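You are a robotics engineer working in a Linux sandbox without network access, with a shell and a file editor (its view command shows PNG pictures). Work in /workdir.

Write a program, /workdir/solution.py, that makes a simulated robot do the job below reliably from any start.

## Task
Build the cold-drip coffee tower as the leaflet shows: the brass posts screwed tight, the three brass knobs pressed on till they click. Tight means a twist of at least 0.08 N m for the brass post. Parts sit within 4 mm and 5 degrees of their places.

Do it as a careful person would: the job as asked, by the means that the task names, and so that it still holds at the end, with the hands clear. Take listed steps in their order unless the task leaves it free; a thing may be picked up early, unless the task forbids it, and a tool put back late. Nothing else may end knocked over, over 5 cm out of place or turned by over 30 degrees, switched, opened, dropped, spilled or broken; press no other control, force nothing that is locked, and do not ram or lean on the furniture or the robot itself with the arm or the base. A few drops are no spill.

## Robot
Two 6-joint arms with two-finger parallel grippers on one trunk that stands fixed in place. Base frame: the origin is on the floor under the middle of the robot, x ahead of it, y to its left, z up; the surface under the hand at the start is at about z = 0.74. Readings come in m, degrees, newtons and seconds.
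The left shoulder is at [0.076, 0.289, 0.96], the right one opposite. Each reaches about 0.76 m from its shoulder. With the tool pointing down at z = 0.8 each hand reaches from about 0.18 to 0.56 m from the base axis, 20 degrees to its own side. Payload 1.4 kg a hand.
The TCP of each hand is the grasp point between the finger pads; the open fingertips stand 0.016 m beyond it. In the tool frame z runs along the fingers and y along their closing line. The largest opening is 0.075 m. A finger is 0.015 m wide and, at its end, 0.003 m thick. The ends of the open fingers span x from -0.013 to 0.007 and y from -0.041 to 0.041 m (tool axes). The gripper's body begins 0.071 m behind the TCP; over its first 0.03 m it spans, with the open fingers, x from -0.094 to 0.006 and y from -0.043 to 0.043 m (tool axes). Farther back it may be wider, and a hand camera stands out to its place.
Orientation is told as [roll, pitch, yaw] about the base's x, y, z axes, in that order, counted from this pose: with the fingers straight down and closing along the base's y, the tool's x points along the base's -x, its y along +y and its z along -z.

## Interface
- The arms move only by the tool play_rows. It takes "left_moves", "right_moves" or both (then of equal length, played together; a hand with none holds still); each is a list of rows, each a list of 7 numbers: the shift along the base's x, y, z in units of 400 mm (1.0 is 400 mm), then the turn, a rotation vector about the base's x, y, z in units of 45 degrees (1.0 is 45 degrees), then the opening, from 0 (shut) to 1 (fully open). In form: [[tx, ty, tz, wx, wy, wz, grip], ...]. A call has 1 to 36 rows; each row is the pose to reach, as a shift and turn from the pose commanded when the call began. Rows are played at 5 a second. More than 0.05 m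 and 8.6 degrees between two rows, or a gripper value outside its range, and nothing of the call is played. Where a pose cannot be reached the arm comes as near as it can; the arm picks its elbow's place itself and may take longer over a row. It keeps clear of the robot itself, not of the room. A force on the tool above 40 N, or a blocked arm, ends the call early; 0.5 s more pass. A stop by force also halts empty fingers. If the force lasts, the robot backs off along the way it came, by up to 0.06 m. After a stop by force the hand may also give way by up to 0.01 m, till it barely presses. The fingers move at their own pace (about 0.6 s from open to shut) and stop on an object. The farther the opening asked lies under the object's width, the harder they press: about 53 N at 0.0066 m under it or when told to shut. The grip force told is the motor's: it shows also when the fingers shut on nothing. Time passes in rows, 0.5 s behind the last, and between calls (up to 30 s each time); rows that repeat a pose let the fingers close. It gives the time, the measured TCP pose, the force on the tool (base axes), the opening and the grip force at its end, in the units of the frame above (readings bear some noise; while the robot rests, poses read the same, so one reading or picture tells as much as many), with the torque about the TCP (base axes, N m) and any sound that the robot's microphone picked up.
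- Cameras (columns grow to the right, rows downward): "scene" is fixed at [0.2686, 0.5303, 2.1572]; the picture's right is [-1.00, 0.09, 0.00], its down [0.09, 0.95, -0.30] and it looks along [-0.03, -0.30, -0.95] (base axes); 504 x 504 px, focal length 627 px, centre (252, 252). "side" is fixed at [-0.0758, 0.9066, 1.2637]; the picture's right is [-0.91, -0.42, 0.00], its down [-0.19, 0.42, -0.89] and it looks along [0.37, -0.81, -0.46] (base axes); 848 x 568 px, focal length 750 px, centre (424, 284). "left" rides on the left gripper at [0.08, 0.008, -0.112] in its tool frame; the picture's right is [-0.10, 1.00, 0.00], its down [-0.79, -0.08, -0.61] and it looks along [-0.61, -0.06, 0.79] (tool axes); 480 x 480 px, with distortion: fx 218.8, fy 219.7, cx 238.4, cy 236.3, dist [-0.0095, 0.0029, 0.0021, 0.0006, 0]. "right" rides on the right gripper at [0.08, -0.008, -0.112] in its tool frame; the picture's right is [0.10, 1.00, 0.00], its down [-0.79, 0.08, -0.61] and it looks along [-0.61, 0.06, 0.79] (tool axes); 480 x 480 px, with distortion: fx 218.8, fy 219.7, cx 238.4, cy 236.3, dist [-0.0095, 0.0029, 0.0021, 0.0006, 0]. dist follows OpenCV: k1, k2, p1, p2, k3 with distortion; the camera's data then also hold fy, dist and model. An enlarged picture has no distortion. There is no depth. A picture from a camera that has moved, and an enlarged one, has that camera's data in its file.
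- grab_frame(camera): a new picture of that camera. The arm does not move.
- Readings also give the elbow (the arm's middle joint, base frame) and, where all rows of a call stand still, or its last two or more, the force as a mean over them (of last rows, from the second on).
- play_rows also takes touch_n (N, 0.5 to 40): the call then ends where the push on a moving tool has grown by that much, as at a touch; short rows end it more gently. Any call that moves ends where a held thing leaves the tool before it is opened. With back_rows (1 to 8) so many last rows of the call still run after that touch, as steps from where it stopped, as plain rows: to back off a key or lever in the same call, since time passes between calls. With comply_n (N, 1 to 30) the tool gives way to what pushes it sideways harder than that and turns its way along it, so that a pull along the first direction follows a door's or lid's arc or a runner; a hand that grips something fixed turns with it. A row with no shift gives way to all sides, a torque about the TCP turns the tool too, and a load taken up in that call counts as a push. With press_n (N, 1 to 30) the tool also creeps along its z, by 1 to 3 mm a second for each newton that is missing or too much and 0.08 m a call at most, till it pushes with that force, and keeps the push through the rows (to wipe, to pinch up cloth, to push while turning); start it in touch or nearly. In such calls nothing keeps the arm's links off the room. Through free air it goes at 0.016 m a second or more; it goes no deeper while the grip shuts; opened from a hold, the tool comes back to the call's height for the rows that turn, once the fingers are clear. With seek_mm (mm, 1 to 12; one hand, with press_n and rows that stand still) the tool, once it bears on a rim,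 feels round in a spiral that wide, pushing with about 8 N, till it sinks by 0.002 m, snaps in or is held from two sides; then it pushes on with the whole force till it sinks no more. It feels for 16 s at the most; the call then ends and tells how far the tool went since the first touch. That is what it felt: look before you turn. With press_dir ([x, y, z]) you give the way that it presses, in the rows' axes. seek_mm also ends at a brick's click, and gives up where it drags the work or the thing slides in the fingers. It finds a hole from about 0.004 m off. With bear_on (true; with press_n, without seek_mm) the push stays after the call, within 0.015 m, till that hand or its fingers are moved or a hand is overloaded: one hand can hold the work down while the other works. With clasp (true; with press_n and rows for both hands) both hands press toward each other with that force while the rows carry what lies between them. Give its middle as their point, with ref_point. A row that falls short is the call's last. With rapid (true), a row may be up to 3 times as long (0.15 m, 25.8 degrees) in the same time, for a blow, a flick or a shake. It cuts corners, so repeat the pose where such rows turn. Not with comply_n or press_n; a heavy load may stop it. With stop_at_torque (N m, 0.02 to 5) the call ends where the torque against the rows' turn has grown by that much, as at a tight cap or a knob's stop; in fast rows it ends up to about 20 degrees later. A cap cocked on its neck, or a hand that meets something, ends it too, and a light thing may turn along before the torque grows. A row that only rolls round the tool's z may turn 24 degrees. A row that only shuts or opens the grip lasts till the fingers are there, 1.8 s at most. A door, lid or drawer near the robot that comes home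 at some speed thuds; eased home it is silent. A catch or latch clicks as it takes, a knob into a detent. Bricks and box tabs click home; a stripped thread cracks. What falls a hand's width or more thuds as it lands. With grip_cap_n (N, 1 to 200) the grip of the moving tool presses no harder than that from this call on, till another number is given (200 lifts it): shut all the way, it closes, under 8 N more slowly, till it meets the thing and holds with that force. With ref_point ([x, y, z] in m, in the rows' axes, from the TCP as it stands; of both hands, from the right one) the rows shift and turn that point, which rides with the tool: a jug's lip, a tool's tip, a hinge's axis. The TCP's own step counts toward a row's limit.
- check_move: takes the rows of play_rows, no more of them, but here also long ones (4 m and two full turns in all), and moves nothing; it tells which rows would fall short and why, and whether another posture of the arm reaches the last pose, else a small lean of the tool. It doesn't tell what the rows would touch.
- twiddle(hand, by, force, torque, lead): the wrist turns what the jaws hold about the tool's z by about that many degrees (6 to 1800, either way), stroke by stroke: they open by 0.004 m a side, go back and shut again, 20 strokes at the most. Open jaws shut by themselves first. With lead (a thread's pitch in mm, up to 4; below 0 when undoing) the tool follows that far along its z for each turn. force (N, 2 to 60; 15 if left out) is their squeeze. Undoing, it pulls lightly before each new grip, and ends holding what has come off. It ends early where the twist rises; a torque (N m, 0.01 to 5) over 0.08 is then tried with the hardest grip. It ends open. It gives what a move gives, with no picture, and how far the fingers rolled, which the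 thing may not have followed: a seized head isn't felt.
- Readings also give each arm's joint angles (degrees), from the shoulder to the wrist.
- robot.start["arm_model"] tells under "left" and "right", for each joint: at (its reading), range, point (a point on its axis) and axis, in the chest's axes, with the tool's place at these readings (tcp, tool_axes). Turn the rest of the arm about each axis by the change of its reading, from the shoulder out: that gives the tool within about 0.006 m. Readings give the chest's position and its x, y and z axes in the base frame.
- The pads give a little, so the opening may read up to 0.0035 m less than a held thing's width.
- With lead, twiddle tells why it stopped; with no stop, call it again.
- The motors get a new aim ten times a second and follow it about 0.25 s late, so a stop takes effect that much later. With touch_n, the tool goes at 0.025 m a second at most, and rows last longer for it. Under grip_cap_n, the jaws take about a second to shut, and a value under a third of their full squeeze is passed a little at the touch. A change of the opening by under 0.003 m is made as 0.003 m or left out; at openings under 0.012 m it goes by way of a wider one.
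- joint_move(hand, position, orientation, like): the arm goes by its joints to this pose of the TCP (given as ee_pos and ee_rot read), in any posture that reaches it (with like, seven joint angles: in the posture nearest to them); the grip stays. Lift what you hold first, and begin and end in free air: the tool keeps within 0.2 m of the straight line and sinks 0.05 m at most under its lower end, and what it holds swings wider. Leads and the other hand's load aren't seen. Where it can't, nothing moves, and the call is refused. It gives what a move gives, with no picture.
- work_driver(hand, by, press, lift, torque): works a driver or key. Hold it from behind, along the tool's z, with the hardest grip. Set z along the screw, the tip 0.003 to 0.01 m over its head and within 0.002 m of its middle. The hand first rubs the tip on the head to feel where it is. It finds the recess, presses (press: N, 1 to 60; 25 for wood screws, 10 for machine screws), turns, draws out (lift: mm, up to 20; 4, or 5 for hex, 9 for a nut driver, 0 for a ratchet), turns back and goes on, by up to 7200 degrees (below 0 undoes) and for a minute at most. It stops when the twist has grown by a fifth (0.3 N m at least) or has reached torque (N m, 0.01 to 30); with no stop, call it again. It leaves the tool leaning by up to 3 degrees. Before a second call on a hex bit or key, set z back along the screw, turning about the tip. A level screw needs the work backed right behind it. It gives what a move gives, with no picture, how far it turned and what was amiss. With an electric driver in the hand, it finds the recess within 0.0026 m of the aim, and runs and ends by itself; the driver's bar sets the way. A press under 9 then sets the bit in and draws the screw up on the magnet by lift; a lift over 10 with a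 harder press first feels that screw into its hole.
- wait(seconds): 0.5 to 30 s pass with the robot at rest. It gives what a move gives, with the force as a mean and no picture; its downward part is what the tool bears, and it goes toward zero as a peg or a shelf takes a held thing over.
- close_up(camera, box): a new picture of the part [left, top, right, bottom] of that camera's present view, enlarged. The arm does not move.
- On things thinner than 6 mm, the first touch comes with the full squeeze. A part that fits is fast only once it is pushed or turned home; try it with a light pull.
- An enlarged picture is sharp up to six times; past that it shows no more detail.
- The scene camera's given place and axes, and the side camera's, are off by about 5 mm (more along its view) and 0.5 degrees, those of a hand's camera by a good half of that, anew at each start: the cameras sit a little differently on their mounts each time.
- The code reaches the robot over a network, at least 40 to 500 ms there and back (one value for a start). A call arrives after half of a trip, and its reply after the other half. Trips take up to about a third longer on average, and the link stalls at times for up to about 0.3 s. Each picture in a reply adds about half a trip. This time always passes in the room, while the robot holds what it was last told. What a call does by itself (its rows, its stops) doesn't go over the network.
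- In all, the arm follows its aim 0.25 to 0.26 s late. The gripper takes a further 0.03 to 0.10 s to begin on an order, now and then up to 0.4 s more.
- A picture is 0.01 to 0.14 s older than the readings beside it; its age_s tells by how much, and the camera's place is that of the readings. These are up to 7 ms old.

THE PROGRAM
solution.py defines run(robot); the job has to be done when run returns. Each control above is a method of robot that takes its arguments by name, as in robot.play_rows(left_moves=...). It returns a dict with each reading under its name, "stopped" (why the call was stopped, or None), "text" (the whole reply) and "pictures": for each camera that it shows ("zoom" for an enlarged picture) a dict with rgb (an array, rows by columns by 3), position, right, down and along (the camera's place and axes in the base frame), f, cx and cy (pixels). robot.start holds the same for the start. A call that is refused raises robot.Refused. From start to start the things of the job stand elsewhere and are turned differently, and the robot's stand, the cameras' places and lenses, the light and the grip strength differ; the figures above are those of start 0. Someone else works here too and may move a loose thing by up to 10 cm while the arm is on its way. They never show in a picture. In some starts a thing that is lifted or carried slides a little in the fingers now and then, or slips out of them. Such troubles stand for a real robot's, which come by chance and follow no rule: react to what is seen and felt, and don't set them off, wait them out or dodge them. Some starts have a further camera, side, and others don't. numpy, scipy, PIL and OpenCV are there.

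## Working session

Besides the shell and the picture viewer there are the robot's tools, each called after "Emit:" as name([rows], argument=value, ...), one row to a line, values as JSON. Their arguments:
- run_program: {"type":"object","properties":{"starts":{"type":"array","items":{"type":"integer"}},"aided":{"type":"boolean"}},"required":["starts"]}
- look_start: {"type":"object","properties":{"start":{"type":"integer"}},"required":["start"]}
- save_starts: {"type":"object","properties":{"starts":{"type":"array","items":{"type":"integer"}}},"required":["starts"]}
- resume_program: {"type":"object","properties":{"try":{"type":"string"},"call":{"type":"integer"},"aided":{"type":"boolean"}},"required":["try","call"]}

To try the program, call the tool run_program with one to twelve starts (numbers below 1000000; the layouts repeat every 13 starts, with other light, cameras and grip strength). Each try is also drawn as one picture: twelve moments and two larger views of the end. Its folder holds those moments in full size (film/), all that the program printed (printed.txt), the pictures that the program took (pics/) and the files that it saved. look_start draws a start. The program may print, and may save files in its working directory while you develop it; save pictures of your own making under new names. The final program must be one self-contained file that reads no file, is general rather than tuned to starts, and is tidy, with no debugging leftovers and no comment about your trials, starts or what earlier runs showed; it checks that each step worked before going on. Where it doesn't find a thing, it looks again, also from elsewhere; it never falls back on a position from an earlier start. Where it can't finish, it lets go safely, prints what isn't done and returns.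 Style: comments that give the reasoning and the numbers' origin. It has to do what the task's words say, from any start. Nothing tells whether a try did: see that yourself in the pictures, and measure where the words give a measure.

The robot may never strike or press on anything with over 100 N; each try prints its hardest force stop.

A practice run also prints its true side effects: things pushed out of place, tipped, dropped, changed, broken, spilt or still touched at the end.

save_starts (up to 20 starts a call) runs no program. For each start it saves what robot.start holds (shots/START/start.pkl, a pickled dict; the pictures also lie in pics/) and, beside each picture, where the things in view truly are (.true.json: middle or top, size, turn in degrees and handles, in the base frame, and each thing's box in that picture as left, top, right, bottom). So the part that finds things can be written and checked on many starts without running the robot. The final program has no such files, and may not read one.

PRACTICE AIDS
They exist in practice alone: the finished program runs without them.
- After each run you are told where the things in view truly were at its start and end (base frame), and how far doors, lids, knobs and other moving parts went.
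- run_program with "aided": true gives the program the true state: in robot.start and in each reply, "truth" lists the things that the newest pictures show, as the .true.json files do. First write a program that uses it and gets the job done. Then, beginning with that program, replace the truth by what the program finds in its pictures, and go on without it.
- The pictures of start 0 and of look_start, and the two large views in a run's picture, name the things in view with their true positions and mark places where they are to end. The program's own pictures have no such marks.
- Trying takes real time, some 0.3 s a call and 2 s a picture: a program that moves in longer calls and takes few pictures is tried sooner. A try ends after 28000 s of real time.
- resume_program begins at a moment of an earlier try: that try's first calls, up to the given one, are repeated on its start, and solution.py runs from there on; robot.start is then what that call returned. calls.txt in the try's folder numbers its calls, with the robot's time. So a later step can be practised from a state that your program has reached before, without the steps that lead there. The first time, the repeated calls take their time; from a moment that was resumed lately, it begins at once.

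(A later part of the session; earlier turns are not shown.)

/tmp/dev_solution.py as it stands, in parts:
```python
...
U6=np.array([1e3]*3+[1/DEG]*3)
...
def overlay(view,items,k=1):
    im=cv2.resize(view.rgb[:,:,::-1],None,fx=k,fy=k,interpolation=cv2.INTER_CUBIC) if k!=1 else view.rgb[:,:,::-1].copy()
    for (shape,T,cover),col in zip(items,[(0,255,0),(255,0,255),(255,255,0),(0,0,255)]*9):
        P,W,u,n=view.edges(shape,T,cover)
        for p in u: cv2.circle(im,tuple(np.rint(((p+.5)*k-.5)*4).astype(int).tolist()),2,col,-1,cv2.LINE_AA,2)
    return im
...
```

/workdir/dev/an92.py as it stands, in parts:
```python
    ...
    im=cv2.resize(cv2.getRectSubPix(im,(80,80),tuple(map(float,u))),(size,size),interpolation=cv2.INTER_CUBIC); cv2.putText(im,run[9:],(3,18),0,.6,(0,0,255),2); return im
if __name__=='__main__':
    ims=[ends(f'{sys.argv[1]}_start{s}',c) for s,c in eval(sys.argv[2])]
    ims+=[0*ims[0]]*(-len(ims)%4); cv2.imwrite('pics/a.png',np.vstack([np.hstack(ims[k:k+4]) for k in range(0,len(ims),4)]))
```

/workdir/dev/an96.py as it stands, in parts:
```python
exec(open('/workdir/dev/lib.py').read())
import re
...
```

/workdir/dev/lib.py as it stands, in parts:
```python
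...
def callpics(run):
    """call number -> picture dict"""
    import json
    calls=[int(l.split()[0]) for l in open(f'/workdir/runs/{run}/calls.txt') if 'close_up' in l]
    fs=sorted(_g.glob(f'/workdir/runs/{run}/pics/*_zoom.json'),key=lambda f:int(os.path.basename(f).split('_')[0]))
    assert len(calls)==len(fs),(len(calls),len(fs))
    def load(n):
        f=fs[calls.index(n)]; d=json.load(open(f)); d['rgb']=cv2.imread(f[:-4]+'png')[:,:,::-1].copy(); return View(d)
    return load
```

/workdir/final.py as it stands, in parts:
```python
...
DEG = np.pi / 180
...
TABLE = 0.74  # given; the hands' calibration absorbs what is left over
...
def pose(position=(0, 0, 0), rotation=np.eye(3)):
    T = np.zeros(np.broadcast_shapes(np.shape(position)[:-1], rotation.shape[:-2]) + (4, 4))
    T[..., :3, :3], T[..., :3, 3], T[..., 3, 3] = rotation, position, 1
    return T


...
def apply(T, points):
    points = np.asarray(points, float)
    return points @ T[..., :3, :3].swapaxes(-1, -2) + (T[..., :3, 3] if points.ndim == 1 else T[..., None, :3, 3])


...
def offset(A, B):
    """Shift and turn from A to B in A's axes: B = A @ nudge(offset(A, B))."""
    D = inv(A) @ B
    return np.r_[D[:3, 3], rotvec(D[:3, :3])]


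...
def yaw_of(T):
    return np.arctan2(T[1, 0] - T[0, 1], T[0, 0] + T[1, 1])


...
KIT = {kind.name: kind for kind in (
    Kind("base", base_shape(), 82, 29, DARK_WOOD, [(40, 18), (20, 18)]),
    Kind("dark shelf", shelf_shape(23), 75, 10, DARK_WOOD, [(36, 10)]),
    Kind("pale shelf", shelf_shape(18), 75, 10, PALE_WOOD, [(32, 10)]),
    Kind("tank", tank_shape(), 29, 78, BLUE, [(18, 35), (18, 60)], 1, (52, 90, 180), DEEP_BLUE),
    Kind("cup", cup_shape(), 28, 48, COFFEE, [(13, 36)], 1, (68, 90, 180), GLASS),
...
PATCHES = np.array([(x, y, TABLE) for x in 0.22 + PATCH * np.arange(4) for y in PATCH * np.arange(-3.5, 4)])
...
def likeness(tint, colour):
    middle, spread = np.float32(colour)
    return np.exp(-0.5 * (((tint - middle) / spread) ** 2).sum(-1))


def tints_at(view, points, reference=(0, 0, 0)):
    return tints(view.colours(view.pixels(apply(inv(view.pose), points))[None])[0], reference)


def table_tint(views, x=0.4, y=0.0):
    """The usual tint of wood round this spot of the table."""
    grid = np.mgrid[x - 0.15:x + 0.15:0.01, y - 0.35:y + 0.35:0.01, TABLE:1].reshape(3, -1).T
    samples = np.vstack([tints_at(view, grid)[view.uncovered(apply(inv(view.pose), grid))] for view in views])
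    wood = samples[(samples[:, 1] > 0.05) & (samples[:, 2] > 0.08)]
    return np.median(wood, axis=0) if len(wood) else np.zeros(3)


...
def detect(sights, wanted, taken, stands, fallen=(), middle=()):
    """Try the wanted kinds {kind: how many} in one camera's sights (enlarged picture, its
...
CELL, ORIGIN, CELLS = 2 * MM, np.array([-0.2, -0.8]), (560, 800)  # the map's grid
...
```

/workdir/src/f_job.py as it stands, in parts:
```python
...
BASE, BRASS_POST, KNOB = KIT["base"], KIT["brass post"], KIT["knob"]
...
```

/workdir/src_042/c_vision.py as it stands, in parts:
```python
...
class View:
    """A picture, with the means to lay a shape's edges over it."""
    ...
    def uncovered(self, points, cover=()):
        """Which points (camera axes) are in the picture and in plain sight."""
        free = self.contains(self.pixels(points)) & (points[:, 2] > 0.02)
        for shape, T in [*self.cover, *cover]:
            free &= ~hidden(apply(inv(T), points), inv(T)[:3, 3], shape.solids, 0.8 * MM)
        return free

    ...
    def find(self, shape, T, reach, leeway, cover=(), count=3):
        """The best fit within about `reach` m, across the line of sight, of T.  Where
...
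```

Emit:
run_program(starts=[173,174,175,176,177,178,179,180,181,182,183,184])

```text
start 173: the program ran to its end; ended at 1470 s after 964 calls; force stops 0; side effects: none; picture: runs/042_start173/film.png
truly, at the start (base frame, m): tower base middle [0.41, -0.037, 0.754], turned 9.0 degrees; black post middle [0.385, 0.211, 0.799], turned -113.0 degrees; black post middle [0.365, 0.163, 0.799], turned -113.0 degrees; black post middle [0.345, 0.115, 0.799], turned -113.0 degrees; dark shelf middle [0.605, 0.134, 0.745], turned -74.0 degrees; pale shelf middle [0.598, 0.325, 0.745], turned 95.0 degrees; glass carafe middle [0.579, -0.439, 0.774], turned 22.0 degrees; grounds cup middle [0.484, -0.19, 0.764], turned -79.0 degrees; drip screen middle [0.612, -0.166, 0.75], turned 146.0 degrees; blue water tank middle [0.544, -0.289, 0.779], turned -135.0 degrees; tank lid middle [0.425, -0.291, 0.755], turned -19.0 degrees; brass post middle [0.437, 0.189, 0.81], turned -113.0 degrees; brass knob middle [0.586, -0.027, 0.75], turned 61.0 degrees; brass post middle [0.417, 0.141, 0.81], turned -113.0 degrees; brass knob middle [0.452, -0.436, 0.75], turned 18.0 degrees; brass post middle [0.397, 0.093, 0.81], turned -113.0 degrees
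truly, at the end (base frame, m): tower base middle [0.408, -0.038, 0.754], turned 8.0 degrees; black post middle [0.364, -0.09, 0.903], turned -136.0 degrees; black post middle [0.403, 0.007, 0.903], turned -115.0 degrees; black post middle [0.466, -0.075, 0.903], turned -155.0 degrees; dark shelf middle [0.424, -0.059, 0.853], turned -112.0 degrees; pale shelf middle [0.409, -0.037, 0.935], turned 8.0 degrees; glass carafe middle [0.41, -0.053, 0.793], turned 81.0 degrees; grounds cup middle [0.41, -0.052, 0.864], turned -50.0 degrees; drip screen middle [0.411, -0.051, 0.887], turned 174.0 degrees; blue water tank middle [0.411, -0.051, 0.961], turned -97.0 degrees; tank lid middle [0.412, -0.05, 1.008], turned 10.0 degrees; brass post middle [0.363, -0.09, 0.814], turned -146.0 degrees; brass knob middle [0.363, -0.09, 0.95], turned 39.0 degrees; brass post middle [0.402, 0.006, 0.814], turned -136.0 degrees; brass knob middle [0.403, 0.007, 0.95], turned 77.0 degrees; brass post middle [0.466, -0.076, 0.814], turned -155.0 degrees
The tower is built.

start 174: the program ran to its end; ended at 1486 s after 1035 calls; force stops 0; side effects: none; picture: runs/042_start174/film.png
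truly, at the start (base frame, m): tower base middle [0.407, -0.062, 0.754], turned 131.0 degrees; black post middle [0.394, 0.203, 0.799], turned -91.0 degrees; black post middle [0.393, 0.151, 0.799], turned -91.0 degrees; black post middle [0.391, 0.099, 0.799], turned -91.0 degrees; dark shelf middle [0.604, 0.008, 0.745], turned -111.0 degrees; pale shelf middle [0.578, 0.255, 0.745], turned -108.0 degrees; glass carafe middle [0.633, -0.234, 0.774], turned 36.0 degrees; grounds cup middle [0.485, -0.261, 0.764], turned 24.0 degrees; drip screen middle [0.429, -0.345, 0.75], turned 75.0 degrees; blue water tank middle [0.622, -0.457, 0.779], turned 84.0 degrees; tank lid middle [0.452, -0.472, 0.755], turned -16.0 degrees; brass post middle [0.45, 0.201, 0.81], turned -91.0 degrees; brass knob middle [0.37, -0.303, 0.75], turned 108.0 degrees; brass post middle [0.449, 0.149, 0.81], turned -91.0 degrees; brass knob middle [0.607, -0.309, 0.75], turned 61.0 degrees; brass post middle [0.447, 0.097, 0.81], turned -91.0 degrees
truly, at the end (base frame, m): tower base middle [0.406, -0.062, 0.754], turned 130.0 degrees; black post middle [0.407, 0.006, 0.903], turned -121.0 degrees; black post middle [0.372, -0.091, 0.903], turned -101.0 degrees; black post middle [0.474, -0.074, 0.903], turned -112.0 degrees; dark shelf middle [0.431, -0.058, 0.853], turned -110.0 degrees; pale shelf middle [0.431, -0.058, 0.935], turned -110.0 degrees; glass carafe middle [0.417, -0.053, 0.793], turned 55.0 degrees; grounds cup middle [0.417, -0.054, 0.864], turned 54.0 degrees; drip screen middle [0.419, -0.055, 0.887], turned 115.0 degrees; blue water tank middle [0.418, -0.052, 0.961], turned 144.0 degrees; tank lid middle [0.418, -0.052, 1.008], turned 33.0 degrees; brass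 post middle [0.408, 0.007, 0.814], turned -116.0 degrees; brass knob middle [0.372, -0.091, 0.95], turned 148.0 degrees; brass post middle [0.371, -0.091, 0.814], turned -129.0 degrees; brass knob middle [0.407, 0.006, 0.95], turned 102.0 degrees; brass post middle [0.474, -0.073, 0.814], turned -142.0 degrees
Setback: the left hand has lost what it held.
The tower is built.

start 175: the program ran to its end; ended at 1487 s after 930 calls; force stops 0; side effects: none; picture: runs/042_start175/film.png
truly, at the start (base frame, m): tower base middle [0.375, -0.078, 0.754], turned 131.0 degrees; black post middle [0.267, 0.24, 0.799], turned -89.0 degrees; black post middle [0.268, 0.188, 0.799], turned -89.0 degrees; black post middle [0.27, 0.136, 0.799], turned -89.0 degrees; dark shelf middle [0.429, 0.194, 0.745], turned -84.0 degrees; pale shelf middle [0.479, 0.362, 0.745], turned 4.0 degrees; glass carafe middle [0.553, -0.186, 0.774], turned -82.0 degrees; grounds cup middle [0.519, -0.29, 0.764], turned 40.0 degrees; drip screen middle [0.526, -0.008, 0.75], turned -154.0 degrees; blue water tank middle [0.457, -0.414, 0.779], turned -23.0 degrees; tank lid middle [0.325, -0.329, 0.755], turned -68.0 degrees; brass post middle [0.323, 0.241, 0.81], turned -89.0 degrees; brass knob middle [0.403, 0.071, 0.75], turned -85.0 degrees; brass post middle [0.324, 0.189, 0.81], turned -89.0 degrees; brass knob middle [0.435, -0.305, 0.75], turned -13.0 degrees; brass post middle [0.326, 0.137, 0.81], turned -89.0 degrees
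truly, at the end (base frame, m): tower base middle [0.376, -0.078, 0.754], turned 131.0 degrees; black post middle [0.342, -0.107, 0.903], turned -128.0 degrees; black post middle [0.375, -0.008, 0.903], turned -128.0 degrees; black post middle [0.444, -0.087, 0.903], turned -136.0 degrees; dark shelf middle [0.401, -0.072, 0.853], turned -109.0 degrees; pale shelf middle [0.4, -0.072, 0.935], turned -109.0 degrees; glass carafe middle [0.386, -0.068, 0.793], turned -50.0 degrees; grounds cup middle [0.387, -0.067, 0.864], turned 71.0 degrees; drip screen middle [0.388, -0.068, 0.887], turned -173.0 degrees; blue water tank middle [0.386, -0.066, 0.961], turned 23.0 degrees; tank lid middle [0.386, -0.066, 1.008], turned 9.0 degrees; brass post middle [0.375, -0.009, 0.814], turned -123.0 degrees; brass knob middle [0.342, -0.107, 0.95], turned -117.0 degrees; brass post middle [0.342, -0.107, 0.814], turned -135.0 degrees; brass knob middle [0.444, -0.087, 0.95], turned 17.0 degrees; brass post middle [0.444, -0.087, 0.814], turned -133.0 degrees
The tower is built.

start 176: the program ran to its end; ended at 1470 s after 950 calls; force stops 0; side effects: none; picture: runs/042_start176/film.png
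truly, at the start (base frame, m): tower base middle [0.378, -0.16, 0.754], turned 173.0 degrees; black post middle [0.295, 0.149, 0.799], turned -84.0 degrees; black post middle [0.3, 0.097, 0.799], turned -84.0 degrees; black post middle [0.305, 0.046, 0.799], turned -84.0 degrees; dark shelf middle [0.491, 0.043, 0.745], turned 89.0 degrees; pale shelf middle [0.507, 0.231, 0.745], turned 23.0 degrees; glass carafe middle [0.512, -0.108, 0.774], turned 89.0 degrees; grounds cup middle [0.274, -0.444, 0.764], turned 54.0 degrees; drip screen middle [0.474, -0.387, 0.75], turned -168.0 degrees; blue water tank middle [0.561, -0.212, 0.779], turned -157.0 degrees; tank lid middle [0.546, -0.477, 0.755], turned -11.0 degrees; brass post middle [0.35, 0.155, 0.81], turned -84.0 degrees; brass knob middle [0.351, -0.359, 0.75], turned 71.0 degrees; brass post middle [0.355, 0.103, 0.81], turned -84.0 degrees; brass knob middle [0.329, -0.007, 0.75], turned 136.0 degrees; brass post middle [0.36, 0.051, 0.81], turned -84.0 degrees
truly, at the end (base frame, m): tower base middle [0.377, -0.16, 0.754], turned 173.0 degrees; black post middle [0.435, -0.123, 0.903], turned -154.0 degrees; black post middle [0.372, -0.205, 0.903], turned -164.0 degrees; black post middle [0.332, -0.109, 0.903], turned -102.0 degrees; dark shelf middle [0.367, -0.137, 0.853], turned 53.0 degrees; pale shelf middle [0.393, -0.14, 0.935], turned -67.0 degrees; glass carafe middle [0.378, -0.145, 0.792], turned 141.0 degrees; grounds cup middle [0.379, -0.146, 0.864], turned 147.0 degrees; drip screen middle [0.38, -0.145, 0.887], turned -125.0 degrees; blue water tank middle [0.379, -0.145, 0.961], turned -141.0 degrees; tank lid middle [0.38, -0.145, 1.008], turned 33.0 degrees; brass post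 middle [0.332, -0.109, 0.814], turned -141.0 degrees; brass knob middle [0.435, -0.123, 0.95], turned 113.0 degrees; brass post middle [0.372, -0.205, 0.814], turned -151.0 degrees; brass knob middle [0.332, -0.109, 0.95], turned 138.0 degrees; brass post middle [0.435, -0.122, 0.814], turned -83.0 degrees
The tower is built.

start 177: the program ran to its end; ended at 1654 s after 1066 calls; force stops 0; side effects: none; picture: runs/042_start177/film.png
truly, at the start (base frame, m): tower base middle [0.481, -0.019, 0.754], turned 4.0 degrees; black post middle [0.413, 0.307, 0.799], turned -81.0 degrees; black post middle [0.421, 0.255, 0.799], turned -81.0 degrees; black post middle [0.43, 0.204, 0.799], turned -81.0 degrees; dark shelf middle [0.609, 0.153, 0.745], turned -69.0 degrees; pale shelf middle [0.617, 0.375, 0.745], turned -116.0 degrees; glass carafe middle [0.652, -0.103, 0.774], turned -76.0 degrees; grounds cup middle [0.419, -0.228, 0.764], turned 70.0 degrees; drip screen middle [0.557, -0.163, 0.75], turned 172.0 degrees; blue water tank middle [0.641, -0.33, 0.779], turned -12.0 degrees; tank lid middle [0.575, -0.238, 0.755], turned -174.0 degrees; brass post middle [0.469, 0.315, 0.81], turned -81.0 degrees; brass knob middle [0.417, 0.133, 0.75], turned 173.0 degrees; brass post middle [0.477, 0.264, 0.81], turned -81.0 degrees; brass knob middle [0.452, -0.141, 0.75], turned -157.0 degrees; brass post middle [0.485, 0.213, 0.81], turned -81.0 degrees
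truly, at the end (base frame, m): tower base middle [0.484, -0.025, 0.754], turned -3.0 degrees; black post middle [0.486, 0.02, 0.903], turned -123.0 degrees; black post middle [0.43, -0.067, 0.903], turned -114.0 degrees; black post middle [0.534, -0.072, 0.903], turned -74.0 degrees; dark shelf middle [0.483, -0.025, 0.853], turned -3.0 degrees; pale shelf middle [0.47, -0.047, 0.935], turned 117.0 degrees; glass carafe middle [0.482, -0.041, 0.792], turned -77.0 degrees; grounds cup middle [0.483, -0.04, 0.864], turned 88.0 degrees; drip screen middle [0.484, -0.039, 0.887], turned -171.0 degrees; blue water tank middle [0.483, -0.04, 0.961], turned 26.0 degrees; tank lid middle [0.484, -0.039, 1.008], turned -146.0 degrees; brass post middle [0.486, 0.02, 0.814], turned -124.0 degrees; brass knob middle [0.534, -0.072, 0.95], turned 149.0 degrees; brass post middle [0.533, -0.072, 0.814], turned -133.0 degrees; brass knob middle [0.43, -0.067, 0.95], turned 160.0 degrees; brass post middle [0.429, -0.067, 0.814], turned -117.0 degrees
The tower is built.

start 178: the program ran to its end; ended at 2271 s after 1436 calls; force stops 0; side effects: none; picture: runs/042_start178/film.png
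truly, at the start (base frame, m): tower base middle [0.537, -0.046, 0.754], turned -98.0 degrees; black post middle [0.401, 0.305, 0.799], turned -93.0 degrees; black post middle [0.398, 0.253, 0.799], turned -93.0 degrees; black post middle [0.396, 0.202, 0.799], turned -93.0 degrees; dark shelf middle [0.572, 0.171, 0.745], turned -91.0 degrees; pale shelf middle [0.566, 0.345, 0.745], turned -89.0 degrees; glass carafe middle [0.602, -0.221, 0.774], turned -48.0 degrees; grounds cup middle [0.417, -0.239, 0.764], turned -151.0 degrees; drip screen middle [0.401, -0.047, 0.75], turned -3.0 degrees; blue water tank middle [0.574, -0.31, 0.779], turned 8.0 degrees; tank lid middle [0.482, -0.399, 0.755], turned 36.0 degrees; brass post middle [0.456, 0.303, 0.81], turned -93.0 degrees; brass knob middle [0.648, -0.014, 0.75], turned 124.0 degrees; brass post middle [0.454, 0.251, 0.81], turned -93.0 degrees; brass knob middle [0.374, 0.011, 0.75], turned 115.0 degrees; brass post middle [0.452, 0.199, 0.81], turned -93.0 degrees
truly, at the end (base frame, m): tower base middle [0.533, -0.048, 0.754], turned -101.0 degrees; black post middle [0.498, 0.011, 0.903], turned -124.0 degrees; black post middle [0.478, -0.091, 0.903], turned -123.0 degrees; black post middle [0.577, -0.057, 0.903], turned -123.0 degrees; dark shelf middle [0.533, -0.048, 0.853], turned -101.0 degrees; pale shelf middle [0.532, -0.048, 0.935], turned -101.0 degrees; glass carafe middle [0.517, -0.046, 0.792], turned 20.0 degrees; grounds cup middle [0.518, -0.044, 0.864], turned -113.0 degrees; drip screen middle [0.52, -0.044, 0.887], turned -45.0 degrees; blue water tank middle [0.574, -0.31, 0.779], turned 8.0 degrees; tank lid middle [0.482, -0.399, 0.755], turned 36.0 degrees; brass post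 middle [0.498, 0.012, 0.814], turned -131.0 degrees; brass knob middle [0.693, 0.004, 0.75], turned 80.0 degrees; brass post middle [0.577, -0.057, 0.814], turned -122.0 degrees; brass knob middle [0.732, -0.03, 0.749], turned 138.0 degrees; brass post middle [0.479, -0.09, 0.814], turned -135.0 degrees
Setback: the dark shelf is not where it was.
Setback: the knob is not seen in the tower.
Setback: the knob is not where it was.
Setback: the knob does not get fast.
Setback: the knob does not get fast.
Setback: the knob does not get fast.
Setback: the knob does not get fast.
Setback: the knob does not get fast.
Setback: the knob does not get fast.
Setback: the knob does not get fast.
Setback: the knob does not get fast.
Setback: the knob does not get fast.
Setback: the knob does not get fast.
Stopped: the knob does not get fast.
Not done: 3 x knob, 1 x tank, 1 x lid.

start 179: the program ran to its end; ended at 3043 s after 2174 calls; force stops 0; side effects: none; picture: runs/042_start179/film.png
truly, at the start (base frame, m): tower base middle [0.489, 0.122, 0.754], turned -5.0 degrees; black post middle [0.446, 0.414, 0.799], turned -95.0 degrees; black post middle [0.441, 0.362, 0.799], turned -95.0 degrees; black post middle [0.436, 0.311, 0.799], turned -95.0 degrees; dark shelf middle [0.673, 0.218, 0.745], turned -153.0 degrees; pale shelf middle [0.659, 0.444, 0.745], turned 66.0 degrees; glass carafe middle [0.657, -0.07, 0.774], turned -90.0 degrees; grounds cup middle [0.613, 0.07, 0.764], turned 175.0 degrees; drip screen middle [0.463, -0.091, 0.75], turned 166.0 degrees; blue water tank middle [0.464, -0.283, 0.779], turned -40.0 degrees; tank lid middle [0.562, -0.137, 0.755], turned 156.0 degrees; brass post middle [0.502, 0.409, 0.81],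 turned -95.0 degrees; brass knob middle [0.554, -0.244, 0.75], turned 20.0 degrees; brass post middle [0.497, 0.357, 0.81], turned -95.0 degrees; brass knob middle [0.468, -0.2, 0.75], turned -42.0 degrees; brass post middle [0.492, 0.305, 0.81], turned -95.0 degrees
truly, at the end (base frame, m): tower base middle [0.489, 0.122, 0.754], turned -5.0 degrees; black post middle [0.446, 0.414, 0.799], turned -95.0 degrees; black post middle [0.441, 0.362, 0.799], turned -95.0 degrees; black post middle [0.436, 0.311, 0.799], turned -95.0 degrees; dark shelf middle [0.673, 0.218, 0.745], turned -153.0 degrees; pale shelf middle [0.659, 0.444, 0.745], turned 66.0 degrees; glass carafe middle [0.657, -0.07, 0.774], turned -90.0 degrees; grounds cup middle [0.613, 0.07, 0.764], turned 175.0 degrees; drip screen middle [0.463, -0.091, 0.75], turned 166.0 degrees; blue water tank middle [0.464, -0.283, 0.779], turned -40.0 degrees; tank lid middle [0.562, -0.137, 0.755], turned 156.0 degrees; brass post middle [0.502, 0.409, 0.81], turned -95.0 degrees; brass knob middle [0.554, -0.244, 0.75], turned 20.0 degrees; brass post middle [0.497, 0.357, 0.81], turned -95.0 degrees; brass knob middle [0.468, -0.2, 0.75], turned -42.0 degrees; brass post middle [0.492, 0.305, 0.81], turned -95.0 degrees
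Setback: the left hand's camera does not find the base.
Setback: the left hand's camera does not find the base.
Setback: the base was moved during the calibration.
Setback: the base was moved during the calibration.
Setback: the base was moved during the calibration.
Setback: the base was moved during the calibration.
Setback: the base was moved during the calibration.
Setback: the base was moved during the calibration.
Setback: the base was moved during the calibration.
Setback: the base was moved during the calibration.
Setback: the base was moved during the calibration.
Setback: the base was moved during the calibration.
Stopped: the base was moved during the calibration.
Not done: 3 x brass post, 1 x carafe, 1 x dark shelf, 1 x cup, 1 x screen, 3 x black post, 1 x pale shelf, 3 x knob, 1 x tank, 1 x lid.

start 180: the program ran to its end; ended at 1364 s after 913 calls; force stops 0; side effects: none; picture: runs/042_start180/film.png
truly, at the start (base frame, m): tower base middle [0.446, 0.15, 0.754], turned -95.0 degrees; black post middle [0.34, 0.398, 0.799], turned -91.0 degrees; black post middle [0.339, 0.346, 0.799], turned -91.0 degrees; black post middle [0.339, 0.294, 0.799], turned -91.0 degrees; dark shelf middle [0.564, 0.339, 0.745], turned -63.0 degrees; pale shelf middle [0.532, 0.567, 0.745], turned 27.0 degrees; glass carafe middle [0.401, 0.024, 0.774], turned -180.0 degrees; grounds cup middle [0.595, 0.01, 0.764], turned -18.0 degrees; drip screen middle [0.592, -0.086, 0.75], turned 34.0 degrees; blue water tank middle [0.544, -0.212, 0.779], turned -109.0 degrees; tank lid middle [0.431, -0.228, 0.755], turned 178.0 degrees; brass post middle [0.396, 0.397, 0.81], turned -91.0 degrees; brass knob middle [0.324, -0.033, 0.75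], turned 71.0 degrees; brass post middle [0.395, 0.345, 0.81], turned -91.0 degrees; brass knob middle [0.335, 0.07, 0.75], turned -30.0 degrees; brass post middle [0.395, 0.293, 0.81], turned -91.0 degrees
truly, at the end (base frame, m): tower base middle [0.445, 0.15, 0.754], turned -95.0 degrees; black post middle [0.405, 0.206, 0.903], turned -125.0 degrees; black post middle [0.49, 0.145, 0.903], turned -97.0 degrees; black post middle [0.395, 0.102, 0.903], turned -116.0 degrees; dark shelf middle [0.445, 0.15, 0.853], turned -95.0 degrees; pale shelf middle [0.445, 0.149, 0.935], turned -95.0 degrees; glass carafe middle [0.429, 0.152, 0.792], turned 126.0 degrees; grounds cup middle [0.43, 0.153, 0.864], turned 7.0 degrees; drip screen middle [0.431, 0.154, 0.887], turned 78.0 degrees; blue water tank middle [0.43, 0.152, 0.961], turned -65.0 degrees; tank lid middle [0.43, 0.151, 1.008], turned -148.0 degrees; brass post middle [0.395, 0.102, 0.814], turned -103.0 degrees; brass knob middle [0.49, 0.145, 0.95], turned 106.0 degrees; brass post middle [0.405, 0.206, 0.814], turned -117.0 degrees; brass knob middle [0.395, 0.102, 0.95], turned -17.0 degrees; brass post middle [0.49, 0.146, 0.814], turned -117.0 degrees
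The tower is built.

start 181: the program ran to its end; ended at 1613 s after 1073 calls; force stops 0; side effects: none; picture: runs/042_start181/film.png
truly, at the start (base frame, m): tower base middle [0.44, -0.093, 0.754], turned -166.0 degrees; black post middle [0.316, 0.195, 0.799], turned -94.0 degrees; black post middle [0.312, 0.143, 0.799], turned -94.0 degrees; black post middle [0.309, 0.091, 0.799], turned -94.0 degrees; dark shelf middle [0.481, 0.1, 0.745], turned 99.0 degrees; pale shelf middle [0.51, 0.264, 0.745], turned -171.0 degrees; glass carafe middle [0.421, -0.239, 0.774], turned 151.0 degrees; grounds cup middle [0.542, -0.253, 0.764], turned -80.0 degrees; drip screen middle [0.565, -0.471, 0.75], turned -125.0 degrees; blue water tank middle [0.334, -0.465, 0.779], turned 105.0 degrees; tank lid middle [0.37, -0.34, 0.755], turned 52.0 degrees; brass post middle [0.372, 0.191, 0.81], turned -94.0 degrees; brass knob middle [0.588, -0.11, 0.75], turned -157.0 degrees; brass post middle [0.368, 0.139, 0.81], turned -94.0 degrees; brass knob middle [0.521, -0.326, 0.75], turned 110.0 degrees; brass post middle [0.365, 0.087, 0.81], turned -94.0 degrees
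truly, at the end (base frame, m): tower base middle [0.439, -0.094, 0.754], turned -166.0 degrees; black post middle [0.377, -0.062, 0.903], turned -70.0 degrees; black post middle [0.449, -0.137, 0.903], turned -142.0 degrees; black post middle [0.479, -0.038, 0.903], turned -122.0 degrees; dark shelf middle [0.421, -0.075, 0.853], turned 74.0 degrees; pale shelf middle [0.439, -0.093, 0.935], turned -166.0 degrees; glass carafe middle [0.434, -0.079, 0.792], turned -17.0 degrees; grounds cup middle [0.435, -0.08, 0.864], turned -66.0 degrees; drip screen middle [0.436, -0.079, 0.887], turned -91.0 degrees; blue water tank middle [0.436, -0.078, 0.961], turned 178.0 degrees; tank lid middle [0.436, -0.079, 1.008], turned 93.0 degrees; brass post middle [0.377, -0.062, 0.814], turned -151.0 degrees; brass knob middle [0.377, -0.062, 0.95], turned -165.0 degrees; brass post middle [0.449, -0.137, 0.814], turned -141.0 degrees; brass knob middle [0.479, -0.038, 0.95], turned 143.0 degrees; brass post middle [0.478, -0.038, 0.814], turned -142.0 degrees
Setback: the right hand has lost what it held.
The tower is built.

start 182: the program ran to its end; ended at 1730 s after 995 calls; force stops 0; side effects: none; picture: runs/042_start182/film.png
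truly, at the start (base frame, m): tower base middle [0.308, -0.094, 0.754], turned 64.0 degrees; black post middle [0.188, 0.302, 0.799], turned -92.0 degrees; black post middle [0.186, 0.25, 0.799], turned -92.0 degrees; black post middle [0.185, 0.198, 0.799], turned -92.0 degrees; dark shelf middle [0.37, 0.17, 0.745], turned -176.0 degrees; pale shelf middle [0.286, 0.441, 0.745], turned 53.0 degrees; glass carafe middle [0.236, -0.331, 0.774], turned 2.0 degrees; grounds cup middle [0.45, -0.286, 0.764], turned -176.0 degrees; drip screen middle [0.197, 0.055, 0.75], turned 93.0 degrees; blue water tank middle [0.406, -0.392, 0.779], turned -61.0 degrees; tank lid middle [0.333, -0.257, 0.755], turned -114.0 degrees; brass post middle [0.244, 0.301, 0.81], turned -92.0 degrees; brass knob middle [0.33, 0.051, 0.75], turned 123.0 degrees; brass post middle [0.242, 0.249, 0.81], turned -92.0 degrees; brass knob middle [0.187, -0.199, 0.75], turned -114.0 degrees; brass post middle [0.241, 0.197, 0.81], turned -92.0 degrees
truly, at the end (base frame, m): tower base middle [0.307, -0.094, 0.754], turned 64.0 degrees; black post middle [0.371, -0.066, 0.903], turned 99.0 degrees; black post middle [0.267, -0.074, 0.903], turned 91.0 degrees; black post middle [0.325, -0.16, 0.903], turned -136.0 degrees; dark shelf middle [0.322, -0.116, 0.853], turned -176.0 degrees; pale shelf middle [0.333, -0.092, 0.935], turned -56.0 degrees; glass carafe middle [0.32, -0.101, 0.792], turned 7.0 degrees; grounds cup middle [0.32, -0.1, 0.864], turned -131.0 degrees; drip screen middle [0.32, -0.101, 0.887], turned 18.0 degrees; blue water tank middle [0.32, -0.101, 0.961], turned -8.0 degrees; tank lid middle [0.321, -0.101, 1.008], turned -120.0 degrees; brass post middle [0.267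, -0.074, 0.814], turned -119.0 degrees; brass knob middle [0.371, -0.066, 0.95], turned 129.0 degrees; brass post middle [0.326, -0.16, 0.814], turned -127.0 degrees; brass knob middle [0.267, -0.074, 0.95], turned -6.0 degrees; brass post middle [0.371, -0.067, 0.814], turned -155.0 degrees
The tower is built.

start 183: the program ran to its end; ended at 1478 s after 962 calls; force stops 0; side effects: none; picture: runs/042_start183/film.png
truly, at the start (base frame, m): tower base middle [0.403, 0.066, 0.754], turned 22.0 degrees; black post middle [0.394, 0.329, 0.799], turned -96.0 degrees; black post middle [0.389, 0.277, 0.799], turned -96.0 degrees; black post middle [0.384, 0.225, 0.799], turned -96.0 degrees; dark shelf middle [0.614, 0.216, 0.745], turned -69.0 degrees; pale shelf middle [0.636, 0.39, 0.745], turned -84.0 degrees; glass carafe middle [0.646, -0.049, 0.774], turned 85.0 degrees; grounds cup middle [0.553, -0.002, 0.764], turned -71.0 degrees; drip screen middle [0.486, -0.355, 0.75], turned 105.0 degrees; blue water tank middle [0.478, -0.152, 0.779], turned -49.0 degrees; tank lid middle [0.551, -0.264, 0.755], turned 121.0 degrees; brass post middle [0.45, 0.323, 0.81], turned -96.0 degrees; brass knob middle [0.658, -0.201, 0.75], turned 4.0 degrees; brass post middle [0.445, 0.272, 0.81], turned -96.0 degrees; brass knob middle [0.577, -0.073, 0.75], turned 61.0 degrees; brass post middle [0.44, 0.22, 0.81], turned -96.0 degrees
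truly, at the end (base frame, m): tower base middle [0.403, 0.066, 0.754], turned 22.0 degrees; black post middle [0.467, 0.043, 0.903], turned -104.0 degrees; black post middle [0.371, 0.004, 0.903], turned -125.0 degrees; black post middle [0.386, 0.108, 0.903], turned -143.0 degrees; dark shelf middle [0.422, 0.049, 0.853], turned -98.0 degrees; pale shelf middle [0.423, 0.049, 0.935], turned -99.0 degrees; glass carafe middle [0.407, 0.051, 0.792], turned 108.0 degrees; grounds cup middle [0.407, 0.051, 0.864], turned -60.0 degrees; drip screen middle [0.408, 0.052, 0.887], turned 156.0 degrees; blue water tank middle [0.409, 0.051, 0.961], turned -28.0 degrees; tank lid middle [0.409, 0.051, 1.008], turned 161.0 degrees; brass post middle [0.467, 0.043, 0.814], turned -104.0 degrees; brass knob middle [0.467, 0.043, 0.95], turned 33.0 degrees; brass post middle [0.371, 0.005, 0.814], turned -134.0 degrees; brass knob middle [0.371, 0.004, 0.95], turned 103.0 degrees; brass post middle [0.386, 0.108, 0.814], turned -125.0 degrees
The tower is built.

start 184: the program ran to its end; ended at 1893 s after 1032 calls; force stops 0; side effects: none; picture: runs/042_start184/film.png
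truly, at the start (base frame, m): tower base middle [0.434, -0.037, 0.754], turned 67.0 degrees; black post middle [0.346, 0.254, 0.799], turned -115.0 degrees; black post middle [0.324, 0.207, 0.799], turned -115.0 degrees; black post middle [0.302, 0.16, 0.799], turned -115.0 degrees; dark shelf middle [0.549, 0.176, 0.745], turned 171.0 degrees; pale shelf middle [0.534, 0.347, 0.745], turned 148.0 degrees; glass carafe middle [0.34, -0.352, 0.774], turned 107.0 degrees; grounds cup middle [0.477, -0.201, 0.764], turned -159.0 degrees; drip screen middle [0.344, -0.197, 0.75], turned 87.0 degrees; blue water tank middle [0.574, -0.249, 0.779], turned -180.0 degrees; tank lid middle [0.512, -0.378, 0.755], turned 84.0 degrees; brass post middle [0.397, 0.23, 0.81], turned -115.0 degrees; brass knob middle [0.582, -0.065, 0.75], turned -3.0 degrees; brass post middle [0.375, 0.183, 0.81], turned -115.0 degrees; brass knob middle [0.294, -0.086, 0.75], turned 71.0 degrees; brass post middle [0.352, 0.136, 0.81], turned -115.0 degrees
truly, at the end (base frame, m): tower base middle [0.434, -0.036, 0.754], turned 69.0 degrees; black post middle [0.392, -0.02, 0.903], turned -136.0 degrees; black post middle [0.457, -0.1, 0.903], turned -145.0 degrees; black post middle [0.495, -0.004, 0.903], turned -146.0 degrees; dark shelf middle [0.45, -0.056, 0.853], turned -171.0 degrees; pale shelf middle [0.434, -0.036, 0.935], turned 69.0 degrees; glass carafe middle [0.447, -0.042, 0.792], turned -133.0 degrees; grounds cup middle [0.449, -0.042, 0.864], turned -138.0 degrees; drip screen middle [0.449, -0.041, 0.887], turned 97.0 degrees; blue water tank middle [0.449, -0.041, 0.961], turned -150.0 degrees; tank lid middle [0.45, -0.041, 1.008], turned 122.0 degrees; brass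 post middle [0.392, -0.019, 0.814], turned -143.0 degrees; brass knob middle [0.392, -0.02, 0.95], turned -4.0 degrees; brass post middle [0.457, -0.1, 0.814], turned -148.0 degrees; brass knob middle [0.495, -0.004, 0.95], turned 90.0 degrees; brass post middle [0.495, -0.003, 0.814], turned -136.0 degrees
The tower is built.
```

```bash
cd /workdir
awk '$1<150' runs/042_start179/calls.txt | awk '{k=$4; if(k=="close_up") printf "%s ", $1}'; echo; ls runs/042_start179/pics | grep -v zoom | head; python3 - <<'E'
exec(open('/workdir/dev/lib.py').read())
run='042_start179'; pic=callpics(run); calls=[int(l.split()[0]) for l in open(f'runs/{run}/calls.txt') if 'close_up' in l]
ims=[]
for k in calls[:24]:
    im=cv2.resize(pic(k).rgb[:,:,::-1],(220,220)); cv2.putText(im,str(k),(3,16),0,.55,(0,0,255),2); ims.append(im)
cv2.imwrite('pics/a.png',np.vstack([np.hstack(ims[k:k+6]) for k in range(0,24,6)]))
E
```

```text
3 4 5 6 7 8 9 10 13 14 17 20 23 26 29 32 35 38 41 42 43 44 45 46 47 48 51 52 55 58 61 64 67 70 73 76 79 80 81 82 83 84 85 86 87 88 89 90 91 92 93 94 97 98 99 100 101 102 103 104 105 106 107 108 109 112 113 114 115 116 117 118 119 122 123 124 125 129 130 131 132 133 134 135 136 137 138 139 140 141 144 145 146 147 148 149 
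000_left.json
000_left.png
000_right.json
000_right.png
000_scene.json
000_scene.png
000_side.json
000_side.png
```

View /workdir/pics/a.png

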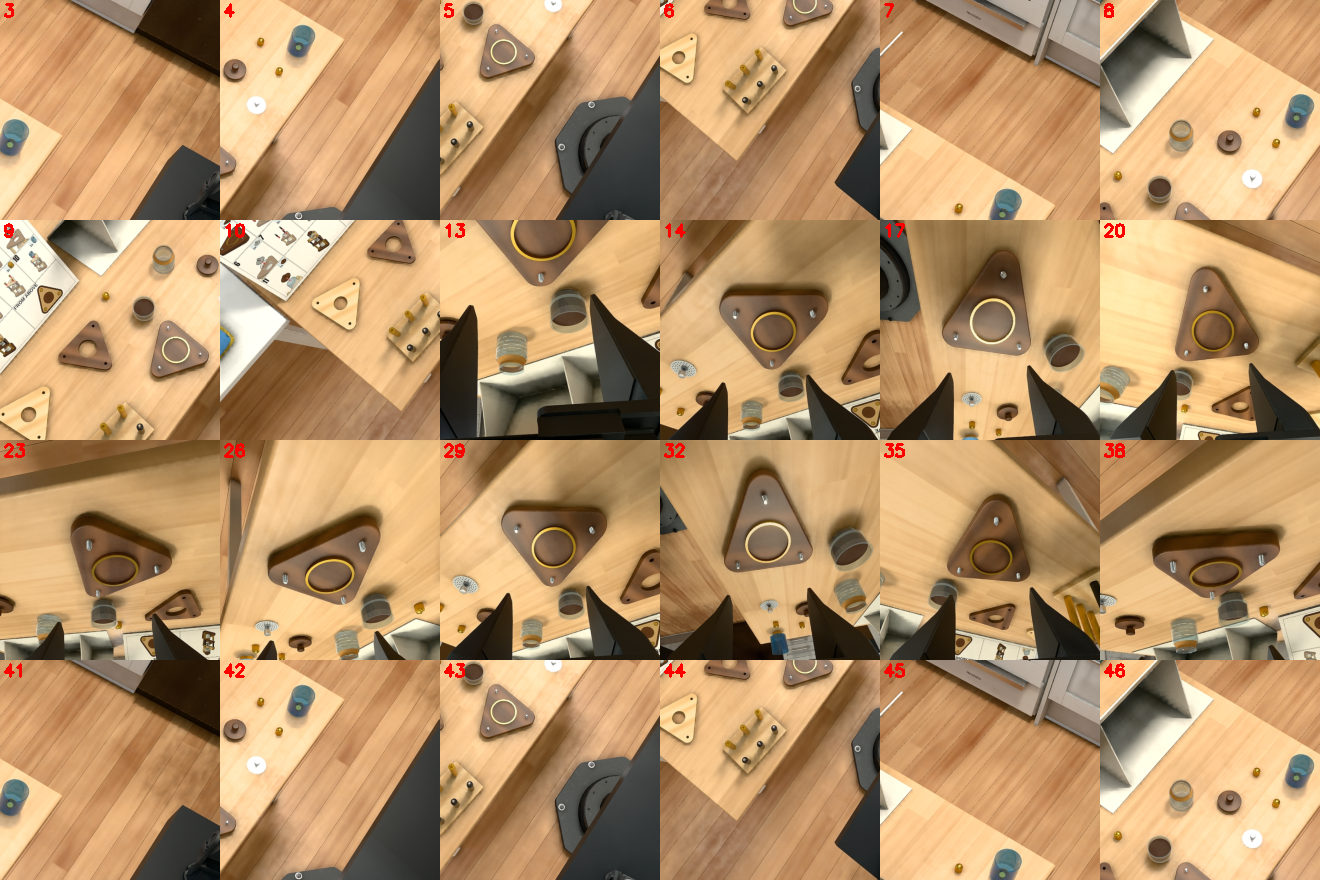

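```bash
cd /workdir; cat > dev/an97.py <<'E'
exec(open('/workdir/dev/lib.py').read())
import json
def scene_sights(run,first=3):
    pic=callpics(run); d=json.load(open(f'runs/{run}/pics/000_scene.json')); d['rgb']=cv2.imread(f'runs/{run}/pics/000_scene.png')[:,:,::-1].copy(); lens=View(d); S=[]; k=first
    for patches in PATCHES.reshape(2, 2, 4, 2, 3).swapaxes(1, 2).reshape(8, 4, 3):
        patches = patches[lens.uncovered(apply(inv(lens.pose), patches))]
        if len(patches): S.append((pic(k),patches)); k+=1
    return S
if __name__=='__main__':
    run='042_start179'; S=scene_sights(run); st=np.full(CELLS,TABLE)
    finds=detect(S,{BASE:1,KIT['dark shelf']:1},[],st)
    for m,T,k,v in sorted(finds,key=lambda f:-f[0])[:9]:
        print(round(m,2),k.name,(T[:3,3]*1e3).round(),round(yaw_of(T)/DEG),'colour %.2f'%(likeness(tints_at(v,apply(T,k.probes),table_tint([x for x,_ in S])),k.colour).mean()))
    T=max((f for f in finds if f[2] is BASE),key=lambda f:f[0]); pic=callpics(run); ims=[overlay(T[3],[(BASE.shape,inv(T[3].pose)@T[1],[])])]
    for n in (14,17,20):
        v=pic(n); v.pose=v.told
        f=v.find(BASE.shape,inv(v.pose)@T[1],.05,np.diag(np.repeat([.015,3*DEG],3)),[],count=5); print(n,round(f.score,2),offset(T[1],v.pose@f.T)*U6)
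        ims.append(overlay(v,[(BASE.shape,f.T,[])]))
    cv2.imwrite('pics/a.png',np.hstack([cv2.resize(i,(340,340)) for i in ims]))
E
python3 dev/an97.py; sed -n '/^class View/,$p' src/c_vision.py | sed -n '/def refine/,$p'
```

```text
0.75 base [473. 111. 740.] 85 colour 0.58
0.72 dark shelf [652. 234. 740.] 57 colour 0.91
0.2 base [662. 241. 740.] 42 colour 0.64
0.2 base [637. 227. 740.] 70 colour 0.66
0.18 base [ 541. -125.  740.] 101 colour 0.37
0.17 base [464. 117. 740.] 96 colour 0.44
0.16 dark shelf [389. 568. 740.] 0 colour 0.62
0.13 dark shelf [385. 613. 740.] 114 colour 0.75
0.12 dark shelf [672. 206. 740.] 10 colour 0.46
14 0.56 [ 4.23 -6.09 -4.16  3.69  2.3   2.65]
17 0.8 [ 4.68 -5.55 -4.48  3.07 -2.05  3.85]
20 0.52 [  4.67 -12.19  -1.32  -0.27   1.43   1.38]
    def refine(self, shape, T, leeway, cover=(), spans=(3, 2, 1, 0.6, 0.4), prior=None):
        """Draw the shape onto the picture's edges, searching `spans` mm round by
        round.  The columns of `leeway` are its likely departures from `prior`."""
        prior = T if prior is None else prior
        # Blur and shading make things look a fraction of a pixel stouter or thinner.  This
        # swell is a seventh unknown; else a thin post would seem millimetres nearer or farther.
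        doubt = 0.04 * MM + 0.25 * abs(T[2, 3]) / self.focal[0]
        stiffness, swell = block_diag(inv(leeway @ leeway.T), doubt ** -2), 0.0
        for span in spans:
            points, weights, u, normals = self.edges(shape, T, cover)
            if len(points) < 12:
                return Fit(T, leeway)
            outward = unit(points * (1, 1, 0))

            def across(T, swell):
                """How far each edge point lies along its normal."""
                return ((self.pixels(apply(T, points + swell * outward)) - u) * normals).sum(1)
            scale = self.focal[0] * MM / apply(T, points)[:, 2]  # pixels per mm
            span = np.maximum(span * scale, 1.5)
            place, strength = self.nearest_edges(u, normals, span)
            slope = np.stack([across(T @ nudge(d[:6]), d[6]) for d in 1e-5 * np.eye(7)], 1) / 1e-5
            # An edge is good to 0.15 mm and 0.4 pixels; four neighbours count as one.
            trust = weights * strength ** 2 / (4 * ((0.15 * scale) ** 2 + 0.4 ** 2))
            for _ in range(4):
                error = place - across(T, swell)
                w = trust / (1 + (2 * error / span) ** 2) ** 2
                information = slope.T @ (slope * w[:, None])
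                step = np.linalg.solve(information + stiffness,
                                       slope.T @ (w * error) - stiffness @ np.r_[offset(prior, T), swell])
                T, swell = T @ nudge(step[:6]), np.clip(swell + step[6], -0.4 * MM, 0.4 * MM)
        shared = information[:6, 6]
        information = information[:6, :6] - np.outer(shared, shared) / (information + stiffness)[6, 6]
        support = strength * np.exp(-0.5 * (error / np.maximum(0.3 * scale, 1)) ** 2)
        return Fit(T, leeway, np.average(support, weights=weights), information)

    def strengths(self, stride):
        """Per sector of direction, how much of an edge (0 to 1) each pixel is."""
        if stride not in self.known_strengths:
            image = cv2.GaussianBlur(np.log(self.rgb + np.float32(30)), (0, 0), 0.6 * stride)
            image = 2 * image - image.mean(-1, keepdims=True)
            dx, dy = (cv2.Sobel(image, -1, *order) * stride / 8 for order in ((1, 0), (0, 1)))
            angles = np.arange(8, dtype=np.float32)[:, None, None] * np.float32(np.pi / 8)
            xx, xy, yy = ((a * b).mean(-1) for a, b in ((dx, dx), (dx, dy), (dy, dy)))
            size = np.sqrt(abs(xx * np.cos(angles) ** 2 + xy * np.sin(2 * angles) + yy * np.sin(angles) ** 2))
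            across = np.maximum(size - np.roll(size, 4, axis=0), 0)
            self.known_strengths[stride] = across / (across + 0.03)
        return self.known_strengths[stride]

    def sweep(self, shape, T, reach, cover=(), count=1):
        """Slide the shape's edges over the picture by up to `reach` m.  Gives,
        for the best matches, the turn of the camera that brings it there."""
        points, weights, u, normals = self.edges(shape, T, cover)
        if len(points) < 12:
            return []
        middle = apply(T, points).mean(0)
        scale = self.focal[0] / middle[2]
        stride = max(1, int(0.6 * MM * scale))
        reach = int(reach * scale / stride + 1) * stride
        sector = sectors(normals)
        votes = np.zeros((2 * reach // stride + 1,) * 2, np.float32)
        for k, strength in enumerate(self.strengths(stride)):
            strength = np.pad(strength, reach)
            for (x, y), w in zip(np.rint(u[sector == k]).astype(int), weights[sector == k]):
                votes += w * strength[y:y + 2 * reach + 1:stride, x:x + 2 * reach + 1:stride]
        turns = []
        for _ in range(count):
            y, x = np.unravel_index(votes.argmax(), votes.shape)
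            cv2.circle(votes, (int(x), int(y)), max(2, int(2 * MM * scale / stride)), 0, -1)
            ray = middle / middle[2]
            moved = ray + np.r_[(np.array([x, y]) * stride - reach) / self.focal, 0]
            turns.append(pose(rotation=rot(np.cross(unit(ray), unit(moved)))))
        return turns

    def find(self, shape, T, reach, leeway, cover=(), count=3):
        """The best fit within about `reach` m, across the line of sight, of T.  Where
        several look much alike, the one that strains the leeway least wins."""
        starts, points = [T], self.edges(shape, T, cover)[0]
        for turn in self.sweep(shape, T, reach, cover, count):
            # Of all ways to get there, take the likeliest under the leeway.
            middle = points.mean(0)
            u = self.pixels(apply(T, middle))
            slope = np.stack([self.pixels(apply(T @ nudge(d), middle)) - u for d in 1e-5 * leeway.T], 1)
            step = np.linalg.pinv(slope / 1e-5) @ (self.pixels(apply(turn @ T, middle)) - u)
            starts.append(T @ nudge(leeway @ step))
        fits = [self.refine(shape, start, leeway, cover, prior=T) for start in starts]
        return max(fits, key=lambda fit: fit.score - 0.008 * norm(inv(leeway) @ offset(T, fit.T)) ** 2)


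def frame(view, points):
    """The square of the view round points in camera axes; enlarging is sharp up to six times."""
    u = np.clip(view.pixels(points), 0, view.size)
    half = np.clip(np.ptp(u, axis=0).max() / 2, view.size.min() / 12, view.size.min() / 2)
    middle = np.clip((u.min(0) + u.max(0)) / 2, half, view.size - half)
    return np.r_[middle - half, middle + half].astype(int).tolist()
```

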